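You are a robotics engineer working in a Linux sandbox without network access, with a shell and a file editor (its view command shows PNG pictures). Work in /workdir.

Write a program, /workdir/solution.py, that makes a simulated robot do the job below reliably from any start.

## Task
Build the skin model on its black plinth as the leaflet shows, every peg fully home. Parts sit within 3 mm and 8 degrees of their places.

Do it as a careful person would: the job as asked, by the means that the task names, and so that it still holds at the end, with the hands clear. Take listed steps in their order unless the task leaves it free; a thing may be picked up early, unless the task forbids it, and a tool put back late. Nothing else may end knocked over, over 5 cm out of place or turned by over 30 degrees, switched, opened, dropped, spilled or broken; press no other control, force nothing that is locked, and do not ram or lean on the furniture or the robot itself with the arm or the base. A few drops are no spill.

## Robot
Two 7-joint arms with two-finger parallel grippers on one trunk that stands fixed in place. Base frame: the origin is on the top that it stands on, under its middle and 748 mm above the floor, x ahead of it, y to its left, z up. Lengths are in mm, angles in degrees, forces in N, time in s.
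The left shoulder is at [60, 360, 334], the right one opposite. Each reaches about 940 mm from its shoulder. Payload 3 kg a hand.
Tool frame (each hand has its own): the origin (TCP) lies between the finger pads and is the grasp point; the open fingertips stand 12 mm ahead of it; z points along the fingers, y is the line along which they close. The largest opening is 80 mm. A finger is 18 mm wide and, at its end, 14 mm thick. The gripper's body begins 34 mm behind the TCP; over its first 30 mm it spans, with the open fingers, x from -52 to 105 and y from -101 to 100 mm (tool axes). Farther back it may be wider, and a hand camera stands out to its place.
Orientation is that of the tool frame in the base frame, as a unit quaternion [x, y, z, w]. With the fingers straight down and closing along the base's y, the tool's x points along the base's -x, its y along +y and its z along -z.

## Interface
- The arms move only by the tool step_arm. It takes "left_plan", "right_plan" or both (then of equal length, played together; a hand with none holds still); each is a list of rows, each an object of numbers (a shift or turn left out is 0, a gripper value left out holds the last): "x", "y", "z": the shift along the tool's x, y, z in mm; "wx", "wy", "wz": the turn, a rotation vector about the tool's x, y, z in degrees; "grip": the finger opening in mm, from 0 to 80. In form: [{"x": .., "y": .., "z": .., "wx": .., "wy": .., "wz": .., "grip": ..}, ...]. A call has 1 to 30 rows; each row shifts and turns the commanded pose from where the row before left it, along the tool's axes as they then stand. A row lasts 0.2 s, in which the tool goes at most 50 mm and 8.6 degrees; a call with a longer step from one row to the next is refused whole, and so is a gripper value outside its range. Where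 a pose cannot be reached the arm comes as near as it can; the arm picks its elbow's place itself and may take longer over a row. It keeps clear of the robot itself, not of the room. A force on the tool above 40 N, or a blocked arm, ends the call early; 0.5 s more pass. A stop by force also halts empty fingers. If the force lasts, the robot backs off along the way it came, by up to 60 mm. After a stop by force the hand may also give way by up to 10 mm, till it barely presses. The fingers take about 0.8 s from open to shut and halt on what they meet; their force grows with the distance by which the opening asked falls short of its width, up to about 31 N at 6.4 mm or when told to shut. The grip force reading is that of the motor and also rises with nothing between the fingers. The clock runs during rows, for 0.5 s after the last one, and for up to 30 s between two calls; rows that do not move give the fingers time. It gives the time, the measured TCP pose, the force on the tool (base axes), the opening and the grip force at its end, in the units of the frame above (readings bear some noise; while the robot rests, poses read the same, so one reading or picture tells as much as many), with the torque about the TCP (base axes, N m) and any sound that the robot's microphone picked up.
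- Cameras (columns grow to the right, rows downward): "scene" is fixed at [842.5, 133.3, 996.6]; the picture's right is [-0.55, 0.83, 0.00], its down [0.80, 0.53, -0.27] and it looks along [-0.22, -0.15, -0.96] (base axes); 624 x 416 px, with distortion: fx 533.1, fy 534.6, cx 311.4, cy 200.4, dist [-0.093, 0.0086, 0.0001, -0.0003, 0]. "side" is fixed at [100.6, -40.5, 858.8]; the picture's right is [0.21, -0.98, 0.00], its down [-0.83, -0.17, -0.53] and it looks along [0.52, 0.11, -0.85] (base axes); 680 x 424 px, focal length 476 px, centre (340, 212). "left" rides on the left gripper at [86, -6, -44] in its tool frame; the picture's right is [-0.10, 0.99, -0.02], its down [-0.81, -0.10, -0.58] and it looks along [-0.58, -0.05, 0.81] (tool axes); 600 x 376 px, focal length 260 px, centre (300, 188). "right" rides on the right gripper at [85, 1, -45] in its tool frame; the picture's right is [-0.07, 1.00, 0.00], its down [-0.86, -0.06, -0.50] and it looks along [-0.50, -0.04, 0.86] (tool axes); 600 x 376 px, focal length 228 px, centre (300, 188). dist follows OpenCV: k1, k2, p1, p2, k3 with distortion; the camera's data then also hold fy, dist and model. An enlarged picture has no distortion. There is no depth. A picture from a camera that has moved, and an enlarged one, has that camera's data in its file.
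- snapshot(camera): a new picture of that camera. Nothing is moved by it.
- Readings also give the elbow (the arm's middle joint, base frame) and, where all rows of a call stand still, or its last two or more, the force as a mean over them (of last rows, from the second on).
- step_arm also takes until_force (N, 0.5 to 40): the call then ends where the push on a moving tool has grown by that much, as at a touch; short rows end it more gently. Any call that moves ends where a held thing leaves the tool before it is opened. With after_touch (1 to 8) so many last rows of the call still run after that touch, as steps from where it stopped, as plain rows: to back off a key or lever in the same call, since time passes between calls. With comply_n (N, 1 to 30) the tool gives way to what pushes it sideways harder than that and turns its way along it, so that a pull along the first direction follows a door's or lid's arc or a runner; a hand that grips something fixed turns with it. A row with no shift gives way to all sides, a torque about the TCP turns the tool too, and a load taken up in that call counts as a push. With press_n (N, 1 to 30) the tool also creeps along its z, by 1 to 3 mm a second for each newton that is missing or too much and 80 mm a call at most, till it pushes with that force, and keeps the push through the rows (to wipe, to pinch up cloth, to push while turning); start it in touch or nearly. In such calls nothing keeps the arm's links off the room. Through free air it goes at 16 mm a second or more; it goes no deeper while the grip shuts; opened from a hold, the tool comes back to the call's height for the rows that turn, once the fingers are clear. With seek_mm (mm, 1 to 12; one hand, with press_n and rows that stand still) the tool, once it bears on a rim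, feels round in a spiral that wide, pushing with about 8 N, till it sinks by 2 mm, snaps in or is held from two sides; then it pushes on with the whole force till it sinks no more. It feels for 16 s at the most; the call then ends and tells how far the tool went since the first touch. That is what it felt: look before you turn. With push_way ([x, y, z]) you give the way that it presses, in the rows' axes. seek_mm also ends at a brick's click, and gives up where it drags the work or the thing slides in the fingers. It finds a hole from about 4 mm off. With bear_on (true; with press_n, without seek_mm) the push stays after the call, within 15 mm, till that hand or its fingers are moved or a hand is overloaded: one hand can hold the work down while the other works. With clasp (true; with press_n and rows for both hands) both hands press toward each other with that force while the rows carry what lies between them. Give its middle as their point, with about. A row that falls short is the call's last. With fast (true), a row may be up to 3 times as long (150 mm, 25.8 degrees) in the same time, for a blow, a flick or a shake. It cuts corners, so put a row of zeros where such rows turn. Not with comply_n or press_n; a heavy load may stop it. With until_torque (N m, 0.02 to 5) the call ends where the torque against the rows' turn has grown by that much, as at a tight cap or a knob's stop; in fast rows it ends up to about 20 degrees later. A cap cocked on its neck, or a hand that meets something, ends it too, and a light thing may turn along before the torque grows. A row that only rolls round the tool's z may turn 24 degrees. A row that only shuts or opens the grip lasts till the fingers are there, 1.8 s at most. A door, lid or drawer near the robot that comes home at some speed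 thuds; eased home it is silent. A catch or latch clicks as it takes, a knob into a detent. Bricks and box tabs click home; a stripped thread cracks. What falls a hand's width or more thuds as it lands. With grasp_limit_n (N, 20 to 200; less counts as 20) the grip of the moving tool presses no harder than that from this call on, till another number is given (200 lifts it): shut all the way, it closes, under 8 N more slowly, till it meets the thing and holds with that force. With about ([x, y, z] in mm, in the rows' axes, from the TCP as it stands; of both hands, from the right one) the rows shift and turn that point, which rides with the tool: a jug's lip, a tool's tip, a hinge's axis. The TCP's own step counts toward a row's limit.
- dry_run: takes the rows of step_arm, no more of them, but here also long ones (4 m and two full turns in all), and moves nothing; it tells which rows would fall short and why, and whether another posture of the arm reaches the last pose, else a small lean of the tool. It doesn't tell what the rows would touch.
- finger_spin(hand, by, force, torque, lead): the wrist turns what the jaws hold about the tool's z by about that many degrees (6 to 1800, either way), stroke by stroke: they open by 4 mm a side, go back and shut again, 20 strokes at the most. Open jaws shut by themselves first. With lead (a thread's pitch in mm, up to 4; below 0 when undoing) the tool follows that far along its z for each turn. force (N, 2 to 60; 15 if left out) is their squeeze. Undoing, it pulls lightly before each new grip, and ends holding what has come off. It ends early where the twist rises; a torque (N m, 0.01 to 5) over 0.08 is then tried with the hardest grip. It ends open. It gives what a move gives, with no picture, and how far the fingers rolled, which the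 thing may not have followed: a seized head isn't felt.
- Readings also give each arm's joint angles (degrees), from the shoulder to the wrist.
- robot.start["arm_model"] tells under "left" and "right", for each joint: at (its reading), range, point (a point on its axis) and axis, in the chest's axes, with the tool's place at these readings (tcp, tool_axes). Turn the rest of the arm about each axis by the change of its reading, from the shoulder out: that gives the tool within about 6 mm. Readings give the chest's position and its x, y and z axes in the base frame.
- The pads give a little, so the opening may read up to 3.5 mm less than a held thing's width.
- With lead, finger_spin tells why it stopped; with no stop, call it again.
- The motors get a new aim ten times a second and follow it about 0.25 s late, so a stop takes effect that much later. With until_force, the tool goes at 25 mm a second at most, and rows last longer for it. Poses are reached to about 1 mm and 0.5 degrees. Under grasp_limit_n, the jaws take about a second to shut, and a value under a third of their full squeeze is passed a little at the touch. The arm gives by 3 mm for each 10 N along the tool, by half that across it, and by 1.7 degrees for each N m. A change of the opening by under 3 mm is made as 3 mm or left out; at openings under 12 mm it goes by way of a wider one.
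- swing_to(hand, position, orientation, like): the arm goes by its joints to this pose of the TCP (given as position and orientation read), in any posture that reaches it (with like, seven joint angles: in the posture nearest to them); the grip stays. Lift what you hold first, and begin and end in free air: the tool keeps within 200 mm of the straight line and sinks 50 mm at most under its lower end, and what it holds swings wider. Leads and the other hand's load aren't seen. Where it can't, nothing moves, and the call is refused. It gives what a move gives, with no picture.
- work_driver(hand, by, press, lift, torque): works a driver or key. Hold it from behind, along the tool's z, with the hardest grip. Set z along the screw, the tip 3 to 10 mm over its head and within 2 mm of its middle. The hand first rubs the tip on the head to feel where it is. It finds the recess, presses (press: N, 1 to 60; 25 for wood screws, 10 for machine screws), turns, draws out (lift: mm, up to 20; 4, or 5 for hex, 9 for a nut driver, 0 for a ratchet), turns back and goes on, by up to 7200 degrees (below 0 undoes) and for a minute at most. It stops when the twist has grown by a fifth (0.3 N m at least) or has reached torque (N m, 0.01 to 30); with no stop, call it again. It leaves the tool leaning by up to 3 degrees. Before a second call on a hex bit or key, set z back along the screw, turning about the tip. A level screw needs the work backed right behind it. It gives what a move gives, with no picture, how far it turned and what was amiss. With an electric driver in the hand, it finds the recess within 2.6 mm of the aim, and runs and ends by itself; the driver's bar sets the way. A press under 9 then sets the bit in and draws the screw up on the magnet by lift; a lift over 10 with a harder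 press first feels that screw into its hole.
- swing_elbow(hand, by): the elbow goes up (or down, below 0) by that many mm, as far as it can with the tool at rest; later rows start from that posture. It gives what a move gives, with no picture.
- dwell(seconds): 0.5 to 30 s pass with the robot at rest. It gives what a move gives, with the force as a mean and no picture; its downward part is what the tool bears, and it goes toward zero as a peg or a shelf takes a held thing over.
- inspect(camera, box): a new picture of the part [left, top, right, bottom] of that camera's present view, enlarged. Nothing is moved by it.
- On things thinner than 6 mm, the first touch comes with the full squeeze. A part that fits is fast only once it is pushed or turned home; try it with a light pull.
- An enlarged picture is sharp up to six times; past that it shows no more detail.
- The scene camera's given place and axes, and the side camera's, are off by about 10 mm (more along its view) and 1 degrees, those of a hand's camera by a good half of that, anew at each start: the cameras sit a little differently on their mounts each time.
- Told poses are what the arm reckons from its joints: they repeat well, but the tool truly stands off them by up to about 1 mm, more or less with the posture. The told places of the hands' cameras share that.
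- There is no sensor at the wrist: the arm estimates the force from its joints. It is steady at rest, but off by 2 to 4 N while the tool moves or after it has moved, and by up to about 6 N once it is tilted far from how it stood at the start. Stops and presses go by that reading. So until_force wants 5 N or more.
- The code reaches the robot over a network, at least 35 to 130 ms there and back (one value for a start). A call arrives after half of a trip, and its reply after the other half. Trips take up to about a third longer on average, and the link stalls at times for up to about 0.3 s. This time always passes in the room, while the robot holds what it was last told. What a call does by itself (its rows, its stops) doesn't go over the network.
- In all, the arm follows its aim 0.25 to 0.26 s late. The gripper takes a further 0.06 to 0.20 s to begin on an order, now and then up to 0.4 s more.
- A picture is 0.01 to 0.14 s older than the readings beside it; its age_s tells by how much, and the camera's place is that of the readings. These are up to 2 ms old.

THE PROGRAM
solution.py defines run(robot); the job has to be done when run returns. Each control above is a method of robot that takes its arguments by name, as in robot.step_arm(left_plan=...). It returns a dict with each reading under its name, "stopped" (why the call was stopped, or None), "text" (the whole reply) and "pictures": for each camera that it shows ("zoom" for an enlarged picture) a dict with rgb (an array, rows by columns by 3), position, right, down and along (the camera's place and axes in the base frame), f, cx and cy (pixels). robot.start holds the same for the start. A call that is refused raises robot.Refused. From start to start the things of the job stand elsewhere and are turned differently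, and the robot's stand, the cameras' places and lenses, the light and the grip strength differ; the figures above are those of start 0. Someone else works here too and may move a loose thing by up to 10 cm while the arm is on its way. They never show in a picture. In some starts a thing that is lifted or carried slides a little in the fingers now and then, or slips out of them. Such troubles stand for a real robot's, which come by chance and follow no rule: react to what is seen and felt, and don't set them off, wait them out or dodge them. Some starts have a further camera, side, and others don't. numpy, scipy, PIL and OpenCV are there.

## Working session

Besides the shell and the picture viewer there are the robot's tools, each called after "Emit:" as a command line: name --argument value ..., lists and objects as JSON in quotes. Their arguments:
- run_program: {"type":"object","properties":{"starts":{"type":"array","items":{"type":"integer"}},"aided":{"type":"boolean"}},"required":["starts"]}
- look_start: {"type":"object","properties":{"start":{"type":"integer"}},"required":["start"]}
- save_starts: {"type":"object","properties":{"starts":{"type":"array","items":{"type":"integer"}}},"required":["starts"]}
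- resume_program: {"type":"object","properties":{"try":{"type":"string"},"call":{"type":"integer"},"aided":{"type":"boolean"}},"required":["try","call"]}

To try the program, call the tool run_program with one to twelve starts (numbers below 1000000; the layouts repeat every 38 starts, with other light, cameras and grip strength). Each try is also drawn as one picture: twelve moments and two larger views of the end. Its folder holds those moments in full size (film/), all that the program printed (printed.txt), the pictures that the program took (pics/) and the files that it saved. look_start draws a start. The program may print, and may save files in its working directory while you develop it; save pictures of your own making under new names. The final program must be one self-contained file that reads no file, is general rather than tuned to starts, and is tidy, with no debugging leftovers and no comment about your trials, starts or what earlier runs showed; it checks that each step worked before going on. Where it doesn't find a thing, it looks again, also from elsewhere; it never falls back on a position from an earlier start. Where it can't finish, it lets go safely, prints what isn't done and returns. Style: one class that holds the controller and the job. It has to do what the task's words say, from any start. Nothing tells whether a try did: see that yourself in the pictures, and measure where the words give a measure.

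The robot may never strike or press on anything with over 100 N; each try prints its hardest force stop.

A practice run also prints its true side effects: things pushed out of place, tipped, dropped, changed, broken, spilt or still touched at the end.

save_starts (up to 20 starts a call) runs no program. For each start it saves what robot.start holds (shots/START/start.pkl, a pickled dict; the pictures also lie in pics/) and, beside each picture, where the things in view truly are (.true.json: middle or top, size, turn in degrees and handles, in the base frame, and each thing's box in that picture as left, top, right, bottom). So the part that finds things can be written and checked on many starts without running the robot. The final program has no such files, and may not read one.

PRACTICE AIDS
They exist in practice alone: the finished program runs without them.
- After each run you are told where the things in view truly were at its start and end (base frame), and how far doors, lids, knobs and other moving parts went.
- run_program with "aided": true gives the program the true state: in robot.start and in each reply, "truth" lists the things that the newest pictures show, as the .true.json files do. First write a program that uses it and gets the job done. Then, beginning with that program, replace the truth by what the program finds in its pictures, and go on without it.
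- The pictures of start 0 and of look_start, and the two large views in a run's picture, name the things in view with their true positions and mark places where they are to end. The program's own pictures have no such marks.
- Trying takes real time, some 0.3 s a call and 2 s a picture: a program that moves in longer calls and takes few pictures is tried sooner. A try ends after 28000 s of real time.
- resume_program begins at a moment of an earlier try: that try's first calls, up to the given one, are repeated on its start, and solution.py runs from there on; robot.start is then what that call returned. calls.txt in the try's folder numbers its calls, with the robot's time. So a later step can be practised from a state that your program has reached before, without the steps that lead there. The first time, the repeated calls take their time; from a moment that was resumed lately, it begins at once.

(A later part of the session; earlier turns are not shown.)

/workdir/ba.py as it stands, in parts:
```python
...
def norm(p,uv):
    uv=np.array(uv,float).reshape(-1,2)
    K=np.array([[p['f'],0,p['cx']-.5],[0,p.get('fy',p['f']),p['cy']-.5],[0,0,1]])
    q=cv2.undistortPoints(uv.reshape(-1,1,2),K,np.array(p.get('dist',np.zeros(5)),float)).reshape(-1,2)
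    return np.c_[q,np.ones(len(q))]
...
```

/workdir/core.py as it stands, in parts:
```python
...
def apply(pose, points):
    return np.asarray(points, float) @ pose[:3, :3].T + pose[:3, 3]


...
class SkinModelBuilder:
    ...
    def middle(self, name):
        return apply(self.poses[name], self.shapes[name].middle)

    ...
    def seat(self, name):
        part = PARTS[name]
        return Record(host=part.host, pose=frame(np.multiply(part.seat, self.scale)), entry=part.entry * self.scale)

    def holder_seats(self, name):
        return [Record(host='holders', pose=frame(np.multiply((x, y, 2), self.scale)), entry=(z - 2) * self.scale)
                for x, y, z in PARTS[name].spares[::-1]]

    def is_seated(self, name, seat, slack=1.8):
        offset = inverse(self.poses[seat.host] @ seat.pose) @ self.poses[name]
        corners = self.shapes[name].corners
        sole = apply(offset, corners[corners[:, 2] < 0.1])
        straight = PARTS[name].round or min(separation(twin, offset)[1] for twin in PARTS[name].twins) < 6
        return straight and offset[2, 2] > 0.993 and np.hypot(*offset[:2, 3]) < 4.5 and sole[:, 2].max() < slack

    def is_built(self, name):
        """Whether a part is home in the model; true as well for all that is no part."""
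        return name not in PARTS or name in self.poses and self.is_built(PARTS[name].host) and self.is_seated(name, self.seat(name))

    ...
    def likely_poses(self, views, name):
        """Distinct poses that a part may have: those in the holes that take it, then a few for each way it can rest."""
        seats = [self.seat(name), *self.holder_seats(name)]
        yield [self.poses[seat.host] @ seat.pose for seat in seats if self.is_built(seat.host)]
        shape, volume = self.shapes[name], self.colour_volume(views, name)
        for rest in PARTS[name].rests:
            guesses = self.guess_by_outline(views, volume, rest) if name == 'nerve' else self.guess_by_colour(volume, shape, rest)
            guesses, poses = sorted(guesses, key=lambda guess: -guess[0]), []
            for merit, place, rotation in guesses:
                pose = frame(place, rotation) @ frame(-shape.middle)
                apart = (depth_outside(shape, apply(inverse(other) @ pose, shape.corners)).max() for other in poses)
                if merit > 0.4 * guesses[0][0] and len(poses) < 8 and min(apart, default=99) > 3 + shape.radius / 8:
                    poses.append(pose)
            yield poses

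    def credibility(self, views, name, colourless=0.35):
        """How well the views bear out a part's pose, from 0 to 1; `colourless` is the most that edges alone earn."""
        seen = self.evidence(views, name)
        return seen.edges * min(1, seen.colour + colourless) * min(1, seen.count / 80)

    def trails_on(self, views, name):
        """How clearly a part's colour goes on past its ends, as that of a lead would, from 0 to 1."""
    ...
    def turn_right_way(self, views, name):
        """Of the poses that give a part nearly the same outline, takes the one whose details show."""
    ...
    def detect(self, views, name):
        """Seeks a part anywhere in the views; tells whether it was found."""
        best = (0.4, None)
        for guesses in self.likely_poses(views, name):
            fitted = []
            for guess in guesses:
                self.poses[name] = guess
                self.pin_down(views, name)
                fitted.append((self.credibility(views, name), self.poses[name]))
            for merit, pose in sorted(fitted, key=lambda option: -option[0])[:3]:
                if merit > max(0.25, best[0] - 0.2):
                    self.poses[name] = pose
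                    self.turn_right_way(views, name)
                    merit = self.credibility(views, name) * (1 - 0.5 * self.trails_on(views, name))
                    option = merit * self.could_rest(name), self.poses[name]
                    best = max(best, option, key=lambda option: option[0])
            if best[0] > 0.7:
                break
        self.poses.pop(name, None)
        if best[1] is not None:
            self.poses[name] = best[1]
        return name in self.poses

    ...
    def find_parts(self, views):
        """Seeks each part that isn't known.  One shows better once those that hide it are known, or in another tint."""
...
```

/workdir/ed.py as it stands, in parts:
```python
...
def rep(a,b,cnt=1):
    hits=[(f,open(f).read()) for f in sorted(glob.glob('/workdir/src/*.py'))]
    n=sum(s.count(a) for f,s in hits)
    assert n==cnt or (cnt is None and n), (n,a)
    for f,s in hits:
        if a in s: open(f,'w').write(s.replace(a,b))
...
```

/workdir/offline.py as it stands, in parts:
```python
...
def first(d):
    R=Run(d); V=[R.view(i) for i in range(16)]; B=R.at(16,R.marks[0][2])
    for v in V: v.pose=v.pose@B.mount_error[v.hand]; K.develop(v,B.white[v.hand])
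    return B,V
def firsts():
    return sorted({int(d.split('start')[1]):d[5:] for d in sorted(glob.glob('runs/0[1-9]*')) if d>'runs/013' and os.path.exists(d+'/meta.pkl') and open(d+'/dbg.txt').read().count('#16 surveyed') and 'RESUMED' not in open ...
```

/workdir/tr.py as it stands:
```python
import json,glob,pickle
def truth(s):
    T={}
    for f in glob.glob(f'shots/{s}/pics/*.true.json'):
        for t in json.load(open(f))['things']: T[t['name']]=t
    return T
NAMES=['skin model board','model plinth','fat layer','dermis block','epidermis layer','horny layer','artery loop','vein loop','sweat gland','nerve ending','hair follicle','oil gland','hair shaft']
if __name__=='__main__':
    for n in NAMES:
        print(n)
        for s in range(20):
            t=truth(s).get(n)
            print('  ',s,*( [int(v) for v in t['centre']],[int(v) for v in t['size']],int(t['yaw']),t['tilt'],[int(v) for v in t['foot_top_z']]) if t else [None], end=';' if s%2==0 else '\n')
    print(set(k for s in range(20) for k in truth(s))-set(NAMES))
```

```bash
cd /workdir && cat src/80_job.py; cat debug.py; cat build.sh; cat /tmp/x.py; cat d.sh
```

```text
    # ------------------------------------------------------------ the steps of the job

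    def look_round(self, hand, scatter):
        """Takes pictures of the table from all round, each from up to `scatter` mm beside a set place."""
        views = []
        for place, yaw, pitch in SURVEY:
            tools = [frame((place + shift * (1, 1, 0.5)) * (1, SIDE[hand], 1)) @ fingers_down(yaw * SIDE[hand] + shift[2] / 2, pitch)
                     @ frame(-self.mounts[hand][:3, 3]) for shift in self.rng.uniform(-scatter, scatter, (12, 3))]
            for tool, joints, margin in zip(tools, *postures(self.arms[hand], list(map(self.overhead, tools)))):
                if margin > 5 and self.has_room(hand, joints, self.things()):
                    self.swing(hand, tool, joints)
                    views.append(self.look(hand))
                    break
        self.park(hand)
        return views

    def survey(self):
        """Looks over the whole table, each time from other places, and locates every part."""
        first = 'leaflet' not in self.poses
        views = [view for hand in HANDS for view in self.look_round(hand, 20 if first else 45)]
        if first:
            self.find_board(views)
            self.find_leaflet(views)
        else:
            self.follow_board(views)
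        self.map_table(views)
        for name in PARTS:
            if name in self.poses and not self.is_still_there(views, name):
                del self.poses[name]
        self.find_parts(views)
        if first:
            self.calibrate(views, [name for name in self.poses if name in SHAPES], (1.5, 1))

    def find_parts(self, views):
        """Seeks each part that isn't known.  One shows better once those that hide it are known, or in another tint."""
        for tint in TINTS:
            missing = [name for name in SEARCH_ORDER if name not in self.poses]
            for view in views if missing else ():
                develop(view, self.white[view.hand] * tint)
            for name in missing:
                self.detect(views, name)

    def is_still_there(self, views, name):
        """Whether the views show a part where it is thought to be; a loose part's pose is refined."""
        pose, built = self.poses[name], self.is_built(name)
        self.fit(views, {name: (2, 2)}, (3, 2, 1))
        shift = np.linalg.norm(self.middle(name) - apply(pose, self.shapes[name].middle))
        credibility = self.credibility(views, name)
        if built:
            self.poses[name] = pose
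        return credibility > (0.25 if built else 0.6) and shift < 3

    def check_surroundings(self, hand):
        """Makes sure that no loose part near the hand has been moved."""
        views = [self.look(hand)]
        for name in set(self.unbuilt()) & set(self.poses):
            near = np.linalg.norm(self.middle(name)[:2] - self.tool(hand)[:2, 3]) < 130 + self.shapes[name].radius
            seen = self.evidence(views, name)
            if near and seen.count > 60 and seen.edges < 0.35 and seen.colour < 0.15:
                raise Setback(f'the {PARTS[name].title} is no longer where it was')

    def bounds(self, name, margin):
        shape = self.shapes[name]
        return apply(self.poses[name], box(*zip(shape.low - margin, shape.high + margin)))

    def locate_closely(self, hand, name, views):
        """Adds a close picture to the views and refines from them where a loose part lies."""
        views.append(self.look(hand, self.bounds(name, 10)))
        self.fit(views, {name: ((3, 3, 0.7, 1.5, 1.5, 3), frame(self.middle(name)))}, (4, 3, 2, 1))
        if self.credibility(views[-1:], name, 0.65) < 0.35:
            del self.poses[name]
            raise Setback(f'the {PARTS[name].title} is no longer where it was')

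    def pick(self, plan):
        name, hand, views = plan.name, plan.pick.hand, []
        self.poses[name], grip = plan.pose, inverse(plan.pose) @ plan.pick.tool
        self.park(OTHER[hand])
        self.swing(hand, plan.pick.tool, plan.pick.joints)
        self.locate_closely(hand, name, views)
        self.check_surroundings(hand)
        self.set_grip(hand, plan.pick.opening)
        hover = height_range(self.thing(name))[1] - self.table_height() + 20
        self.lower(hand, self.overhead(self.poses[name] @ grip, hover))
        self.locate_closely(hand, name, views)
        tool = self.poses[name] @ grip
        self.settle(hand, self.overhead(tool, hover - 10))
        if not self.move(hand, raised(tool, 4), *between(raised(tool, 4), raised(tool, -7 * plan.way.shallow), 1.5), until_force=7):
            if self.tool(hand)[2, 3] > tool[2, 3] + 3:
                raise Setback(f'the fingers met something beside the {PARTS[name].title}')
            self.move(hand, raised(self.tool(hand), 1))
        if self.evidence([self.look(hand, self.bounds(name, 10))], name).edges < 0.38:
            raise Setback(f'the {PARTS[name].title} does not lie between the fingers')
        self.grasp(hand, name, plan.way, self.poses[name])

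    def grasp(self, hand, name, way, origin):
        """Shuts the fingers on a part; `origin` is where it is to be put if the step is given up."""
        self.set_grip(hand, 0)
        if not max(way.width - way.slack - 4.5, 2) < self.gap(hand) < way.width + 3:
            self.set_grip(hand, way.width + 12)
            raise Setback(f'the fingers did not close on the {PARTS[name].title}')
        self.load = Record(name=name, hand=hand, pose=inverse(self.tool(hand)) @ self.poses[name], origin=origin)

    def hand_over(self, plan):
        """Passes the load to the other hand."""
        name, giver, taker, way = plan.name, plan.pick.hand, plan.place.hand, plan.handover.way
        stand, back = plan.handover.stands[taker], frame((0, 0, -HANDOVER_ROOM))
        self.carry(plan.handover.stands[giver].tool)
        self.set_grip(taker, way.width + 24)
        self.swing(taker, stand.tool @ back, stand.joints)
        self.lower(taker, stand.tool @ back)
        self.measure(name, plan.seat, self.bounds(name, 10))
        tool = self.poses[name] @ way.grip
        try:
            self.go(taker, tool @ back, tool, until_force=8)
            self.grasp(taker, name, way, self.poses[plan.seat.host] @ plan.seat.pose)
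        finally:
            free = OTHER[self.load.hand] if self.load else taker
            self.set_grip(free, 80)
            self.go(free, self.tool(free) @ back, pace=10)
        self.park(giver)

    def watch(self, seat, unlike):
        """Brings the free hand to where it sees the load meet its seat, across the view that a hand has now."""
        name, hand, eye = self.load.name, OTHER[self.load.hand], self.camera_at(unlike, self.tool(unlike)).pose[:3, 3]
        for tool, joints in itertools.islice(self.vantages(hand, self.joint_bounds(name, seat), (name, seat.host), eye), 4):
            try:
                self.swing(hand, tool, joints)
                return self.lower(hand, tool)
            except Setback:
                if not self.load:
                    raise
        raise Setback('the free hand finds no view of the work')

    def joint_bounds(self, name, seat):
        """Corners of the space in which a part meets its seat."""
        shape, goal = self.shapes[name], self.poses[seat.host] @ seat.pose
        top = (inverse(goal) @ self.poses[name])[2, 3] + min(shape.high[2], 60)
        return apply(goal, box(*zip(shape.low[:2] - 15, shape.high[:2] + 15), (-12, max(top, seat.entry + 20))))

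    def measure(self, name, seat, points, earlier=()):
        """Measures with both cameras, and any earlier views, how a part, held or not, stands to its host."""
        views = [*earlier, *(self.look(hand, points) for hand in HANDS)]
        steady = [other for other in ('plinth', 'holders', *LAYERS) if other != name and self.is_built(other)]
        loose = {'follicle': ((0.3, 0.3, 0.3, 2, 2, 0.01), self.poses['follicle'])} if seat.host == 'follicle' else {}
        self.fit(views, loose, (3, 2), steady, shake=1.2)
        axes = self.tool(self.load.hand) if self.load else self.poses[name]
        spread = (4, 0.6, 4, 0.7, 7, 0.7) if self.load else (1, 1, 2, 2, 2, 1)
        for span in (12, 5) if self.load else (5,):
            self.snap(views, name, spread, axes, span)
        self.fit(views, dict(loose, **{name: (spread, axes)}), (2, 1.2, 0.8), steady, shake=0.6)
        if self.credibility(views, name, 0.65) < 0.35:
            raise Setback(f'the {PARTS[name].title} does not show where it should be')
        if self.load:
            self.load.pose = inverse(axes) @ self.poses[name]

    def tool_over(self, seat, height, behind=0):
        """The tool's pose that has the load in line with its seat, this high over it."""
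        goal = self.poses[seat.host] @ frame((0, behind, height)) @ seat.pose
        return goal @ inverse(self.load.pose)

    def feel_for_seat(self, seat):
        """Lowers the load and, if it comes to bear on the seat's rim, feels round for the way in."""
        hand = self.load.hand
        if not self.move(hand, self.tool_over(seat, seat.entry - 5), pace=2, until_force=6):
            self.play(hand, [{'z': 0}] * 5, press_n=8, seek_mm=3, push_way=(-self.tool(hand)[2, :3]).tolist())

    def insert(self, plan):
        """Carries the load to its seat and pushes it home."""
        name, hand, seat = plan.name, plan.place.hand, plan.seat
        self.carry(self.tool_over(seat, seat.entry + CARRY_ROOM[name] + 4, 36 * (name in LAYERS[1:])))
        self.watch(seat, unlike=hand)
        for again, force in enumerate((10, 16, 24)):
            self.measure(name, seat, self.joint_bounds(name, seat))
            self.go(hand, self.tool_over(seat, seat.entry + 12), self.tool_over(seat, seat.entry + 6), until_force=10)
            views = [self.look(OTHER[hand], self.joint_bounds(name, seat))] if again else []
            if again:
                self.watch(seat, unlike=OTHER[hand])
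            self.measure(name, seat, self.joint_bounds(name, seat), views)
            self.settle(hand, self.tool_over(seat, seat.entry + 2.5))
            if again:
                self.feel_for_seat(seat)
            self.move(hand, raised(self.tool(hand), self.tool_over(seat, -force)[2, 3] - self.tool(hand)[2, 3]), pace=2, until_force=force)
            self.measure(name, seat, np.vstack([self.joint_bounds(name, seat), self.bounds(name, 0)]))
            if self.is_seated(name, seat):
                return
            self.go(hand, raised(self.tool(hand), self.tool_over(seat, seat.entry + 14)[2, 3] - self.tool(hand)[2, 3]), pace=6)
        raise Setback(f'the {PARTS[name].title} does not go home')

    def set_down(self, tool):
        """Carries the load to over this pose of the tool and lowers it until it rests."""
        self.carry(raised(tool, CARRY_ROOM[self.load.name]))
        self.move(self.load.hand, raised(tool, -8), pace=2, until_force=7)

    def release(self, opening):
        hand, self.load = self.load.hand, None
        self.set_grip(hand, opening)

    def transfer(self, plan):
        """Takes a part to its seat, lets go and checks that it stays there."""
        name, hand, seat = plan.name, plan.place.hand, plan.seat
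        self.failures += [plan.pick, plan.place]
        self.pick(plan)
        if plan.handover:
            self.hand_over(plan)
        if seat.entry:
            self.insert(plan)
        else:
            self.set_down(plan.place.tool)
        self.release(plan.place.opening)
        clear = self.overhead(self.tool(hand), height_range(self.thing(name))[1] - self.table_height() + 20)
        self.go(hand, clear, pace=10)
        if seat.entry:
            self.measure(name, seat, np.vstack([self.joint_bounds(name, seat), self.bounds(name, 0)]))
            if not self.is_seated(name, seat, 4):
                raise Setback(f'the {PARTS[name].title} did not stay home')
            goal = self.poses[seat.host] @ seat.pose        # the pegs fix this more exactly than the pictures do
            self.poses[name] = frame(goal[:3, 3], self.poses[name][:3, :3]) if PARTS[name].round else goal
            self.park(OTHER[hand])
        else:
            self.locate_closely(hand, name, [])
        del self.failures[-2:]

    def drag(self, plan):
        """Bears on a part's top with shut fingers and draws it along."""
        hand, tool = plan.start.hand, plan.start.tool
        self.failures.append(plan.start)
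        self.park(OTHER[hand])
        self.swing(hand, tool, plan.start.joints)
        self.check_surroundings(hand)
        self.set_grip(hand, 0)
        self.lower(hand, raised(tool, 6))
        if self.move(hand, raised(tool, -12), pace=2, until_force=6):
            raise Setback(f'the fingers did not meet the {PARTS[plan.name].title}')
        self.move(hand, frame(plan.shift) @ self.tool(hand), pace=5, press_n=7)
        self.park(hand)

    def set_aside(self, name, waiting=()):
        """Moves a part out of the way, and before it any that keep the hand from it."""
        plan = self.plan_aside(name)
        if plan and plan.in_way and not plan.in_way & set(waiting):
            return self.set_aside(min(plan.in_way), (name, *waiting))
        if plan and not plan.in_way:
            return self.transfer(plan)
        plan = self.plan_drag(name)
        if not plan:
            raise Setback(f'there is no room to take hold of the {PARTS[name].title}')
        self.drag(plan)
        self.survey()

    def assemble(self):
        """Makes room for all that is still to be built, then builds it in order."""
        for _ in PARTS:
            hindrance = next(self.rehearse(self.poses), None)
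            if not hindrance:
                break
            self.set_aside(hindrance)
        for name in self.unbuilt():
            if name not in self.poses:
                raise Setback(f'the {PARTS[name].title} is not to be seen')
            plan = self.plan(name, self.seat(name), self.poses, [])
            if not plan:
                raise Setback(f'there is no room to fit the {PARTS[name].title}')
            self.transfer(plan)

    def put_back(self):
        """Sets the load down where it came from or on another free place, else on whatever lies under it."""
        name, hand, origin = self.load.name, self.load.hand, self.load.origin
        others = {other: pose for other, pose in self.poses.items() if other != name}
        with contextlib.suppress(Setback):
            self.park(OTHER[hand])
        spares = (self.poses['table'] @ seat.pose for seat in self.table_seats(name, origin))
        for spot in itertools.islice(itertools.chain([origin], spares), 12):
            if not self.load:
                return
            tool = spot @ inverse(self.load.pose)
            if spot is origin or any(stand.hand == hand for stand in self.stations([tool], self.gap(hand), others, [])):
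                with contextlib.suppress(Setback):
                    return self.set_down(tool)
        if self.load:
            self.move(hand, raised(self.tool(hand), self.table_height() - self.middle(name)[2]), until_force=7)

    def let_go(self):
        """Puts back whatever is held and takes both hands away."""
        with contextlib.suppress(Setback):
            if self.load:
                self.put_back()
        self.load = None
        for hand in HANDS:
            if self.state[hand + '_finger_force'] > 3:
                self.set_grip(hand, self.gap(hand) + 12)
        for hand in HANDS[::-1]:
            with contextlib.suppress(Setback):      # one arm may have to wait for the other to leave
                self.park(hand)
        for hand in HANDS[::-1]:
            self.park(hand)

    def build(self):
        for _ in range(ROUNDS):
            try:
                self.let_go()
                self.survey()
                if set(PARTS) - set(self.poses):
                    self.survey()
                if not self.unbuilt():
                    print('The skin model is built.')
                    return
                self.assemble()
            except Setback as setback:
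                print(f'Looking again, as {setback}.')
        with contextlib.suppress(Setback):
            self.let_go()
        print('Not fitted:', ', '.join(PARTS[name].title for name in self.unbuilt()) or 'nothing')


def run(robot):
    SkinModelBuilder(robot).build()


import time as _time, pickle as _pickle, copy as _copy, traceback as _tb
np.set_printoptions(precision=1, suppress=True, linewidth=200)
def _d(a, b):
    o = inverse(a) @ b
    return np.r_[o[:3, 3], np.degrees(rotation_between(UPRIGHT, o))]
class Debug(SkinModelBuilder):
    def __init__(s, r):
        s.t0 = _time.time(); s.f = open('dbg.txt', 'w'); s.meta = []; s.marks = []; s.ncall = 0
        super().__init__(r)
        _pickle.dump({k: v for k, v in r.start.items() if k != 'pictures'}, open('start.pkl', 'wb'))
    def log(s, *a): print('%4d %4d #%d' % (_time.time() - s.t0, s.state['time'], len(s.meta)), *a, file=s.f, flush=True)
    def mem(s): return _copy.deepcopy({k: v for k, v in vars(s).items() if k not in ('robot', 'f', 'meta', 'marks', 'shapes', 'state', 'arms', 'table', 'bare', 'parked', 'failures')} | {'state': {k: v for k, v in s.state.items() if k.startswith(('left', 'right', 'time'))}})
    def as_view(s, hand, p, cast=1):
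        s.meta.append((hand, {k: v for k, v in p.items() if k != "rgb"} | {"cast": cast}, s.mem()))
        return super().as_view(hand, p, cast)
    def command(s, control, **k):
        def c(**k):
            r = control(**k); h = k.get('hand') or ('left' if 'left_plan' in k else 'right')
            if r['stopped']: s.log('   stop', h, r['stopped'][:75], np.array(r[h + '_position']), np.array(r[h + '_ft_force']))
            return r
        return super().command(c, **k)
    def survey(s, *a):
        s.log('survey'); super().survey(*a); s.log('surveyed; missing', [n for n in PARTS if n not in s.poses], 'unbuilt', s.unbuilt())
        s.marks.append(('survey', len(s.meta), s.mem(), s.table, s.bare))
    def detect(s, views, n):
        r = super().detect(views, n); s.log('   detect', n, *([s.middle(n), 'up %.2f' % s.poses[n][2, 2], 'cred %.2f' % s.credibility(views, n)] if n in s.poses else ['NONE'])); return r
    def is_still_there(s, views, n):
        r = super().is_still_there(views, n); c = s.credibility(views, n)
        if not r or c < .5: s.log('   still', n, r, '%.2f' % c)
        return r
    def transfer(s, p):
        g = inverse(p.pose) @ p.pick.tool
        s.log('PLAN %s->%s %s c%.1f x%.0f z%.0f p%.0f o%.0f/%.0f' % (p.name, p.seat.host, p.pick.hand[0] + '>' * bool(p.handover) + 'R' * bool(p.way.slack), getattr(p, 'cost', 0), g[0, 3], g[2, 3], np.degrees(np.arccos(np.clip(-g[2, 2], -1, 1))), p.pick.opening, p.place.opening), s.middle(p.name))
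        super().transfer(p)
    def drag(s, p):
        s.log('DRAG', p.name, p.start.hand, p.start.tool[:3, 3], p.start.tool[:3, 2], p.shift); super().drag(p)
    def can_follow(s, h, r):
        ok = super().can_follow(h, r)
        if not ok: s.log('   route refused')
        return ok
    def feel_for_seat(s, seat):
        super().feel_for_seat(seat); s.log('   feel', s.state['stopped'])
    def follow_board(s, v):
        a = dict(s.poses); super().follow_board(v); d = np.array([separation(a[n], s.poses[n])[0] for n in ('holders', 'plinth')])
        if d.max() > .8: s.log('   SHIFT', d)
    def locate_closely(s, hand, n, views):
        a = s.poses[n]; super().locate_closely(hand, n, views); s.log('   close', _d(a, s.poses[n]), '%.2f' % s.credibility(views[-1:], n))
    def credibility(s, *a):
        s.cred = super().credibility(*a); return s.cred
    def grasp(s, hand, n, way, o):
        try: super().grasp(hand, n, way, o)
        finally: s.log('   grasp', s.shut, '%.1f' % way.width, 'ev %.2f' % s.ev.edges, s.ev.count)
    def set_grip(s, hand, o):
        super().set_grip(hand, o)
        if o == 0: s.shut = s.gap(hand)
    def evidence(s, *a):
        s.ev = super().evidence(*a); return s.ev
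    def watch(s, *a, **k):
        super().watch(*a, **k); hand = OTHER[s.load.hand]; s.log('   watch', s.tool(hand)[:3, 3], 'gap', s.gap(OTHER[hand]))
    def measure(s, n, seat, *a):
        p = s.poses[n]
        try: return super().measure(n, seat, *a)
        finally: s.log('   meas', _d(p, s.poses[n]), 'seat', _d(s.poses[seat.host] @ seat.pose, s.poses[n]), '%.2f' % s.cred)
_si = Setback.__init__
def run(robot):
    b = Debug(robot)
    Setback.__init__ = lambda e, *a: (b.log('SETBACK', *a, *([b.tool(h)[:3, 3].round() for h in HANDS] if 'slip' in a[0] or 'hand' in a[0] else [])), _si(e, *a))[1]
    try: b.build()
    except Exception: b.log(_tb.format_exc()); print(_tb.format_exc()[-600:])
    finally:
        b.log('end'); _pickle.dump((b.meta, b.marks), open('meta.pkl', 'wb'))
#!/bin/bash
cd /workdir && cat src/*.py > core.py && python3 -c "import core" && cat core.py debug.py $1 > solution.py
ROUNDS=8
#!/bin/bash
grep -v "detect.*cred 0.[6-9]" runs/$1/dbg.txt | sed -E 's/stopped in row ([0-9]+) \([a-z]+ hand\): /r\1 /; s/the force on the tool changed by as much as[a-z ]*/touch /; s/ +/ /g; s/\[ /[/g; s/ \]/]/g; s/-0\.([] ])/0\1/g; s/([0-9])\.([] ])/\1\2/g; s/([-[ ])0\./\1./g; s/unbuilt .(.[a-z]*.).*/next \1/; s/^ ?[0-9]+ [0-9]+ //' | cut -c1-140
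```

```bash
cd /workdir && sed -n 50,96p src/20_arm.py; sed -n 1,32p src/30_pictures.py; cat offline.py; cat t.py; cat t2.py; cat par.sh; cat ed.py
```

```text
def reach(arm, poses, joints, rounds=40, ease=0.25):
    """Joint angles for the poses, searched from the given ones, and how many degrees they keep
    from the limits (-1 where the pose isn't reached).  `ease` draws the elbow up."""
    poses, joints = np.array(poses), np.array(joints, float)
    for step in range(rounds + 1):
        tools, axes, points = forward(arm, joints)
        error = np.c_[(poses[:, :3, 3] - tools[:, :3, 3]) / 300, rotation_between(tools, poses)]
        if step == rounds:
            break
        columns = np.concatenate([np.cross(axes, tools[:, None, :3, 3] - points) / 300, axes], 2)
        wish = np.clip(joints, arm.low + 25, arm.high - 25) - joints * [1, 1, 1.5, 1, 1.1, 1, 1]
        wish = np.radians(wish) * ease * (step < rounds - 6)
        rest = error - np.einsum('nja,nj->na', columns, wish)
        gram = np.swapaxes(columns, 1, 2) @ columns + 0.002 * np.eye(6)
        change = np.degrees(wish + (columns @ np.linalg.solve(gram, rest[..., None]))[..., 0])
        joints += change / np.maximum(1, np.abs(change).max(1, keepdims=True) / 20)
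        joints = np.clip(joints, arm.low, arm.high)
    margin = np.minimum(joints - arm.low, arm.high - joints).min(1)
    margin = np.min([margin, joints[:, 3] - 32, 125 - abs(joints[:, 4])], 0)    # no stretched elbow, no flipped wrist
    return joints, np.where(np.abs(error).max(1) < 0.003, margin, -1)


def postures(arm, tools):
    """The easiest elbow-up joint angles for each tool pose, and their margins."""
    tools = np.array(tools)
    x, y, _ = (tools[:, :3, 3] - arm.points[0]).T
    bearings = np.degrees(np.arctan2(y, x)) * arm.axes[0, 2]
    seeds = [(bearing, 15, 0, 110, 0, 55, roll) for bearing in bearings for roll in (-150, -45, 60)]
    joints, margins = reach(arm, tools.repeat(3, axis=0), seeds, 30)
    best = margins.reshape(-1, 3).argmax(1) + 3 * np.arange(len(tools))
    return joints[best], margins[best]


def follow(arm, joints, poses):
    """Yields the joint angles and their margin as the arm goes through the poses."""
    for pose in poses:
        (joints,), (margin,) = reach(arm, [pose], [joints], 10)
        yield joints, margin


def limb(arm, joints):
    """The arm from its foot to its hand as a string of (shape, pose) beads."""
    (tool,), (axes,), ((shoulder, _, _, elbow, wrist, _, last),) = forward(arm, joints)
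    bulge = -78 * np.sign(shoulder[1]) * axes[5]
    places = [*np.linspace(shoulder * (1, 1, 0), shoulder, 4), *np.linspace(shoulder, elbow, 5)[1:-1],
              *np.linspace(elbow, wrist, 7), last - 106 * tool[:3, 2]]
    return [(KNUCKLE, frame(place)) for place in places] + [(HUB, frame(place + bulge)) for place in (places[-4], wrist)]


# ---------------------------------------------------------------- pictures

# Hue, saturation and brightness, with the bare table as neutral and of brightness 1.
COLOURS = {
    'board': ((160, 225), (0.12, 0.48), (0.5, 9)),
    'plinth': ((-90, 400), (-1, 0.35), (-1, 0.56)),
    'fat': ((35, 62), (0.33, 2), (0.3, 9)),
    'dermis': ((-38, 19), (0.15, 0.45), (0.25, 9)),
    'epidermis': ((-3, 31), (0.28, 0.66), (0.15, 9)),
    'horny': ((13, 54), (0.11, 0.4), (0.3, 9)),
    'artery': ((-18, 11), (0.42, 2), (0.15, 9)),
    'vein': ((208, 238), (0.44, 2), (0.2, 9)),
    'nerve': ((-90, 400), (-1, 0.15), (0.5, 9)),
    'sweat': ((125, 175), (0.32, 2), (0.2, 9)),
    'follicle': ((256, 302), (0.26, 2), (0.25, 9)),
    'oil': ((18, 40), (0.52, 2), (0.25, 9)),
    'hair': ((-90, 400), (-1, 0.45), (-1, 0.85)),
    'table': ((-90, 400), (-1, 0.12), (0.48, 9)),
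}
TINTS = [(1, 1, 1), (1, 1, 1), (1, 1.03, 0.96), (1, 0.97, 1.04)]
PROFILE = 22        # the most steps that are taken to either side of an edge


def read_camera(picture):
    axes = Rotation.from_matrix(np.array([picture['right'], picture['down'], picture['along']]).T)
    return Record(pose=frame(picture['position'], axes.as_matrix()), f=float(picture['f']),
                  centre=np.array([picture['cx'], picture['cy']]) - 0.5, size=np.array(picture['rgb'].shape[1::-1]))


def develop(view, white):
import pickle,cv2,numpy as np,time
from PIL import Image
import core as K
from tr import truth
np.set_printoptions(precision=2,suppress=True,linewidth=200)
TN={'fat':'fat layer','dermis':'dermis block','epidermis':'epidermis layer','horny':'horny layer','artery':'artery loop','vein':'vein loop','sweat':'sweat gland','nerve':'nerve ending','follicle':'hair follicle','oil':'oil gland','hair':'hair shaft','plinth':'model plinth'}
def tposes(s):
    T=truth(s); sc=T['model plinth']['size'][0]/270; out={}
    for n,m in TN.items():
        t=T[m]
        if t['tilt']<8: out[n]=K.frame(t['centre'])@K.turn('z',t['yaw'])@K.frame(-sc*K.SHAPES[n].middle)
    out['board']=out['holders']=out['plinth']@K.frame((0,40*sc,0))
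    return out,sc
def grid(ims,cols,name='v/a.png'):
    ims=list(ims)
    while len(ims)%cols: ims.append(ims[0]*0)
    Image.fromarray(np.vstack([np.hstack(ims[i:i+cols]) for i in range(0,len(ims),cols)]).astype(np.uint8)).save(name)
class Fake:
    def __init__(s,n): s.start=pickle.load(open(f'shots/{n}/start.pkl','rb'))
    def snapshot(s,camera): return s.start
    def inspect(s,camera,box): return {'pictures':{'zoom':s.start['pictures'][camera]}}
def load(s):
    B=K.SkinModelBuilder(Fake(s)); V=[]
    for p in pickle.load(open(f'runs/010_start{s}/log.pkl','rb'))[1:]:
        B.state.update(p['st']); V.append(B.as_view(p['cam'],p))
    return B,V
def err(B,n,t):
    P=B.poses[n]; c=B.middle(n); yaw=np.degrees(np.arctan2(P[1,0],P[0,0])); tilt=np.degrees(np.arccos(P[2,2]))
    m=180 if n in('vein','artery') else 360
    dy=(yaw-t['yaw']+m/2)%m-m/2 if n in('vein','artery','fat','dermis','epidermis','horny','plinth') else 0
    return np.r_[c-t['centre'],dy,tilt-t['tilt']]
def draw(B,v,names=None,k=2,span=1.5):
    im=cv2.resize(v.rgb,None,fx=k,fy=k,interpolation=cv2.INTER_CUBIC)
    for n in names or B.poses:
        m=B.edges_of(v,n,span)
        if m is None: continue
        ok=m.strength*np.exp(-(m.offset/np.hypot(.6,.7*m.pixel))**4)>.5
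        for q,o in zip(K.project(v,m.points)[0],ok): cv2.circle(im,tuple(((q+.5)*k-.5).round().astype(int)),1,(0,255,0) if o else (255,0,255),-1)
    return im

def world(s):
    B=K.SkinModelBuilder(Fake(s)); T=truth(s); tp,sc=tposes(s); B.rescale(sc); B.poses=tp
    for n in K.PARTS:
        t=T[TN[n]]
        if n not in tp:
            R=K.turn('z',t['yaw'])@K.turn('x',t['tilt'] if t['tilt']>45 else 0); tp[n]=K.frame(t['centre'])@R@K.frame(-sc*K.SHAPES[n].middle)
    tp['table']=K.frame((0,0,tp['plinth'][2,3]-8*sc))
    l=[t for k,t in T.items() if 'leaflet' in k]
    c=l[0]['centre'] if l else (220,0)
    tp['leaflet']=K.frame((c[0]+100,c[1],tp['table'][2,3]))
    g=K.grid_points(np.argwhere(np.ones(K.GRID_SIZE[::-1])),0); B.table=B.bare=((abs(g[:,1])<490)&(g[:,0]<tp['board'][0,3]+175)).reshape(K.GRID_SIZE[::-1])
    if os.path.exists(f'w/{s}.pkl'): B.poses,sc,B.table,B.bare=pickle.load(open(f'w/{s}.pkl','rb')); B.rescale(sc)
    return B
def pdesc(p):
    if not p: return None
    g=K.inverse(p.pose)@p.pick.tool
    return '%s %s c%.1f x%.0f z%.0f p%.0f o%.0f/%.0f %s'%(p.name,p.pick.hand[0]+'>'*bool(p.handover)+'R'*bool(p.way.slack),getattr(p,'cost',0),g[0,3],g[2,3],np.degrees(np.arccos(np.clip(-g[2,2],-1,1))),p.pick.opening-p.way.width,p.place.opening-p.way.width,p.in_way or '')
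import glob,copy,os,sys
class Run:
    def __init__(s,d):
        s.d=d=glob.glob(f'runs/{d}')[0]; s.meta,s.marks=pickle.load(open(d+'/meta.pkl','rb')); s.start=pickle.load(open(d+'/start.pkl','rb'))
        s.files=sorted((f for f in glob.glob(d+'/pics/*.png')),key=lambda f:int(os.path.basename(f).split('_')[0]))[-len(s.meta):]
        s.B=K.SkinModelBuilder(s)
    def snapshot(s,camera): return Fake(0).start
    def inspect(s,camera,box): return Fake(0).inspect(camera,box)
    def at(s,i,mem=None):
        m=copy.deepcopy(mem or s.meta[i][2]); s.B.state.update(m.pop('state')); vars(s.B).update(m); s.B.rescale(s.B.scale)
        for k in s.marks:
            if k[1]<=i: s.B.table,s.B.bare=k[3:5]
        return s.B
    def view(s,i):
        s.at(i); h,p,_=s.meta[i]; return s.B.as_view(h,dict(p,rgb=np.array(Image.open(s.files[i]).convert('RGB'))),p.get('cast',1))
    def views(s,a,b):
        V=[s.view(i) for i in range(a,b)]; return s.at(a),V
def remeasure(R,i,name,seat=None):
    V=[R.view(i),R.view(i+1)]; B=R.at(i); it=iter(V); B.look=lambda *a: next(it); seat=seat or B.seat(name); p=B.poses[name]
    try: B.measure(name,seat,None)
    except K.Setback as e: print(e)
    del B.look
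    d=lambda a,b:np.r_[(K.inverse(a)@b)[:3,3],np.degrees(K.rotation_between(K.UPRIGHT,K.inverse(a)@b))].round(1)
    print(i,name,d(p,B.poses[name]),d(B.poses[seat.host]@seat.pose,B.poses[name]),'%.2f'%B.credibility(V,name))
    return B,V
import re
def meas_list(R):
    out=[]; name=None
    for l in open(R.d+'/dbg.txt'):
        m=re.search(r'PLAN (\w+)->(\w+)',l)
        if m: name,host=m.groups()
        m=re.search(r'#(\d+) +meas',l)
        if m and host!='holders': out.append((name,int(m.group(1))-2))
    return out
def first(d):
    R=Run(d); V=[R.view(i) for i in range(16)]; B=R.at(16,R.marks[0][2])
    for v in V: v.pose=v.pose@B.mount_error[v.hand]; K.develop(v,B.white[v.hand])
    return B,V
def firsts():
    return sorted({int(d.split('start')[1]):d[5:] for d in sorted(glob.glob('runs/0[1-9]*')) if d>'runs/013' and os.path.exists(d+'/meta.pkl') and open(d+'/dbg.txt').read().count('#16 surveyed') and 'RESUMED' not in open(d+'/dbg.txt').read()}.items())
from offline import *
import sys,os
for s in map(int,sys.argv[1:]):
    B,V=load(s); T=truth(s); B.find_board(V); B.find_leaflet(V); B.map_table(V)
    for n in 2*K.SEARCH_ORDER: n in B.poses or B.detect(V,n)
    B.calibrate(V, [name for name in B.poses if name in K.SHAPES], (1.5, 1))
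    print(s,[(n,err(B,n,T[TN[n]]).round(1)) for n in K.PARTS if n not in B.poses or abs(err(B,n,T[TN[n]])).max()>3.5], B.poses['leaflet'][:2,3], T.get('skin model leaflet',{}).get('centre'))
    pickle.dump((B.poses,B.scale,B.table,B.bare),open(f'w/{s}.pkl','wb'))
from offline import *
import sys
def sim(B,tag=''):
    t=time.time(); out=[]
    def tr(p):
        B.poses[p.name]=B.poses[p.seat.host]@p.seat.pose
        aside=p.seat.host in('table','holders')
        if aside or p.cost>5.9: out.append(pdesc(p)+('->%s'%B.middle(p.name)[:2].round() if aside else ''))
    def dr(p):
        B.poses[p.name]=K.frame(p.shift)@B.poses[p.name]; out.append('DRAG %s %s %s'%(p.name,p.start.hand[0],p.shift[:2].round()))
    B.transfer=tr; B.drag=dr; B.survey=lambda:0
    try: B.assemble()
    except K.Setback as e: out.append('FAIL '+str(e))
    print(tag,'%.0fs'%(time.time()-t),'; '.join(out),flush=True)
if __name__=='__main__':
    for s in map(int,sys.argv[1:]): sim(world(s),s)
#!/bin/bash
export OMP_NUM_THREADS=1 OPENBLAS_NUM_THREADS=1
f=$1; shift; printf '%s\n' "$@" | xargs -P2 -I{} sh -c "python3 $f {} > /tmp/par_{}.txt 2>&1"; for s in "$@"; do cat /tmp/par_$s.txt; done
import glob
def rep(a,b,cnt=1):
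    hits=[(f,open(f).read()) for f in sorted(glob.glob('/workdir/src/*.py'))]
    n=sum(s.count(a) for f,s in hits)
    assert n==cnt or (cnt is None and n), (n,a)
    for f,s in hits:
        if a in s: open(f,'w').write(s.replace(a,b))
def sub(a,b,new):
    "replace from marker a up to marker b (None: end of file)"
    hits=[(f,open(f).read()) for f in sorted(glob.glob('/workdir/src/*.py'))]; hits=[(f,s) for f,s in hits if a in s]
    assert len(hits)==1 and hits[0][1].count(a)==1,(len(hits),a)
    f,s=hits[0]; i=s.index(a); j=s.index(b,i+1) if b else len(s); open(f,'w').write(s[:i]+new+s[j:])
```

```bash
cd /workdir && cp -r src /tmp/src_ctx6 && cat > a.py <<'EOF'
from ed import *
rep('''        seats = [self.seat(name), *self.holder_seats(name)]
        yield [self.poses[seat.host] @ seat.pose for seat in seats if self.is_built(seat.host)]
''','''        yield [self.poses[seat.host] @ seat.pose for seat in self.open_seats(name)]
''')
rep('''    def is_seated(self, name, seat, slack=1.8):''','''    def open_seats(self, name):
        return [seat for seat in [self.seat(name), *self.holder_seats(name)] if self.is_built(seat.host)]

    def is_seated(self, name, seat, slack=1.8):''')
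rep('''                    self.turn_right_way(views, name)
                    merit = self.credibility(views, name) * (1 - 0.5 * self.trails_on(views, name))
''','''                    pegged = any(self.is_seated(name, seat, 6) for seat in self.open_seats(name))
                    if not pegged:
                        self.turn_right_way(views, name)
                    merit = self.credibility(views, name) * (1.15 if pegged else 1 - 0.5 * self.trails_on(views, name))
''')
EOF
python3 a.py && ./build.sh /tmp/x.py && cat > t5.py <<'EOF'
from offline import *
F=dict(firsts())
for s in map(int,sys.argv[1:]):
    B,V=first(F[s]); old=dict(B.poses)
    for n in K.PARTS: B.poses.pop(n,None)
    t=time.time(); B.find_parts(V)
    print(s,'%.0fs'%(time.time()-t),[(n,(B.middle(n)-K.apply(old[n],B.shapes[n].middle)).round(1) if n in B.poses and n in old else n in B.poses) for n in K.PARTS if n not in B.poses or n not in old or np.linalg.norm(B.middle(n)-K.apply(old[n],B.shapes[n].middle))>2])
EOF
python3 -c "
from offline import *
print(firsts())"; ./par.sh t5.py 0 1 3 6 7 8 9 16
```

```text
[(0, '016_start0'), (1, '016_start1'), (2, '015_start2'), (3, '016_start3'), (4, '013_start4'), (5, '013_start5'), (6, '016_start6'), (7, '016_start7'), (8, '016_start8'), (9, '016_start9'), (11, '014_start11'), (16, '016_start16')]
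0 63s []
1 67s []
3 70s []
6 69s []
7 63s []
8 58s []
9 50s [('dermis', True)]
16 64s []
```

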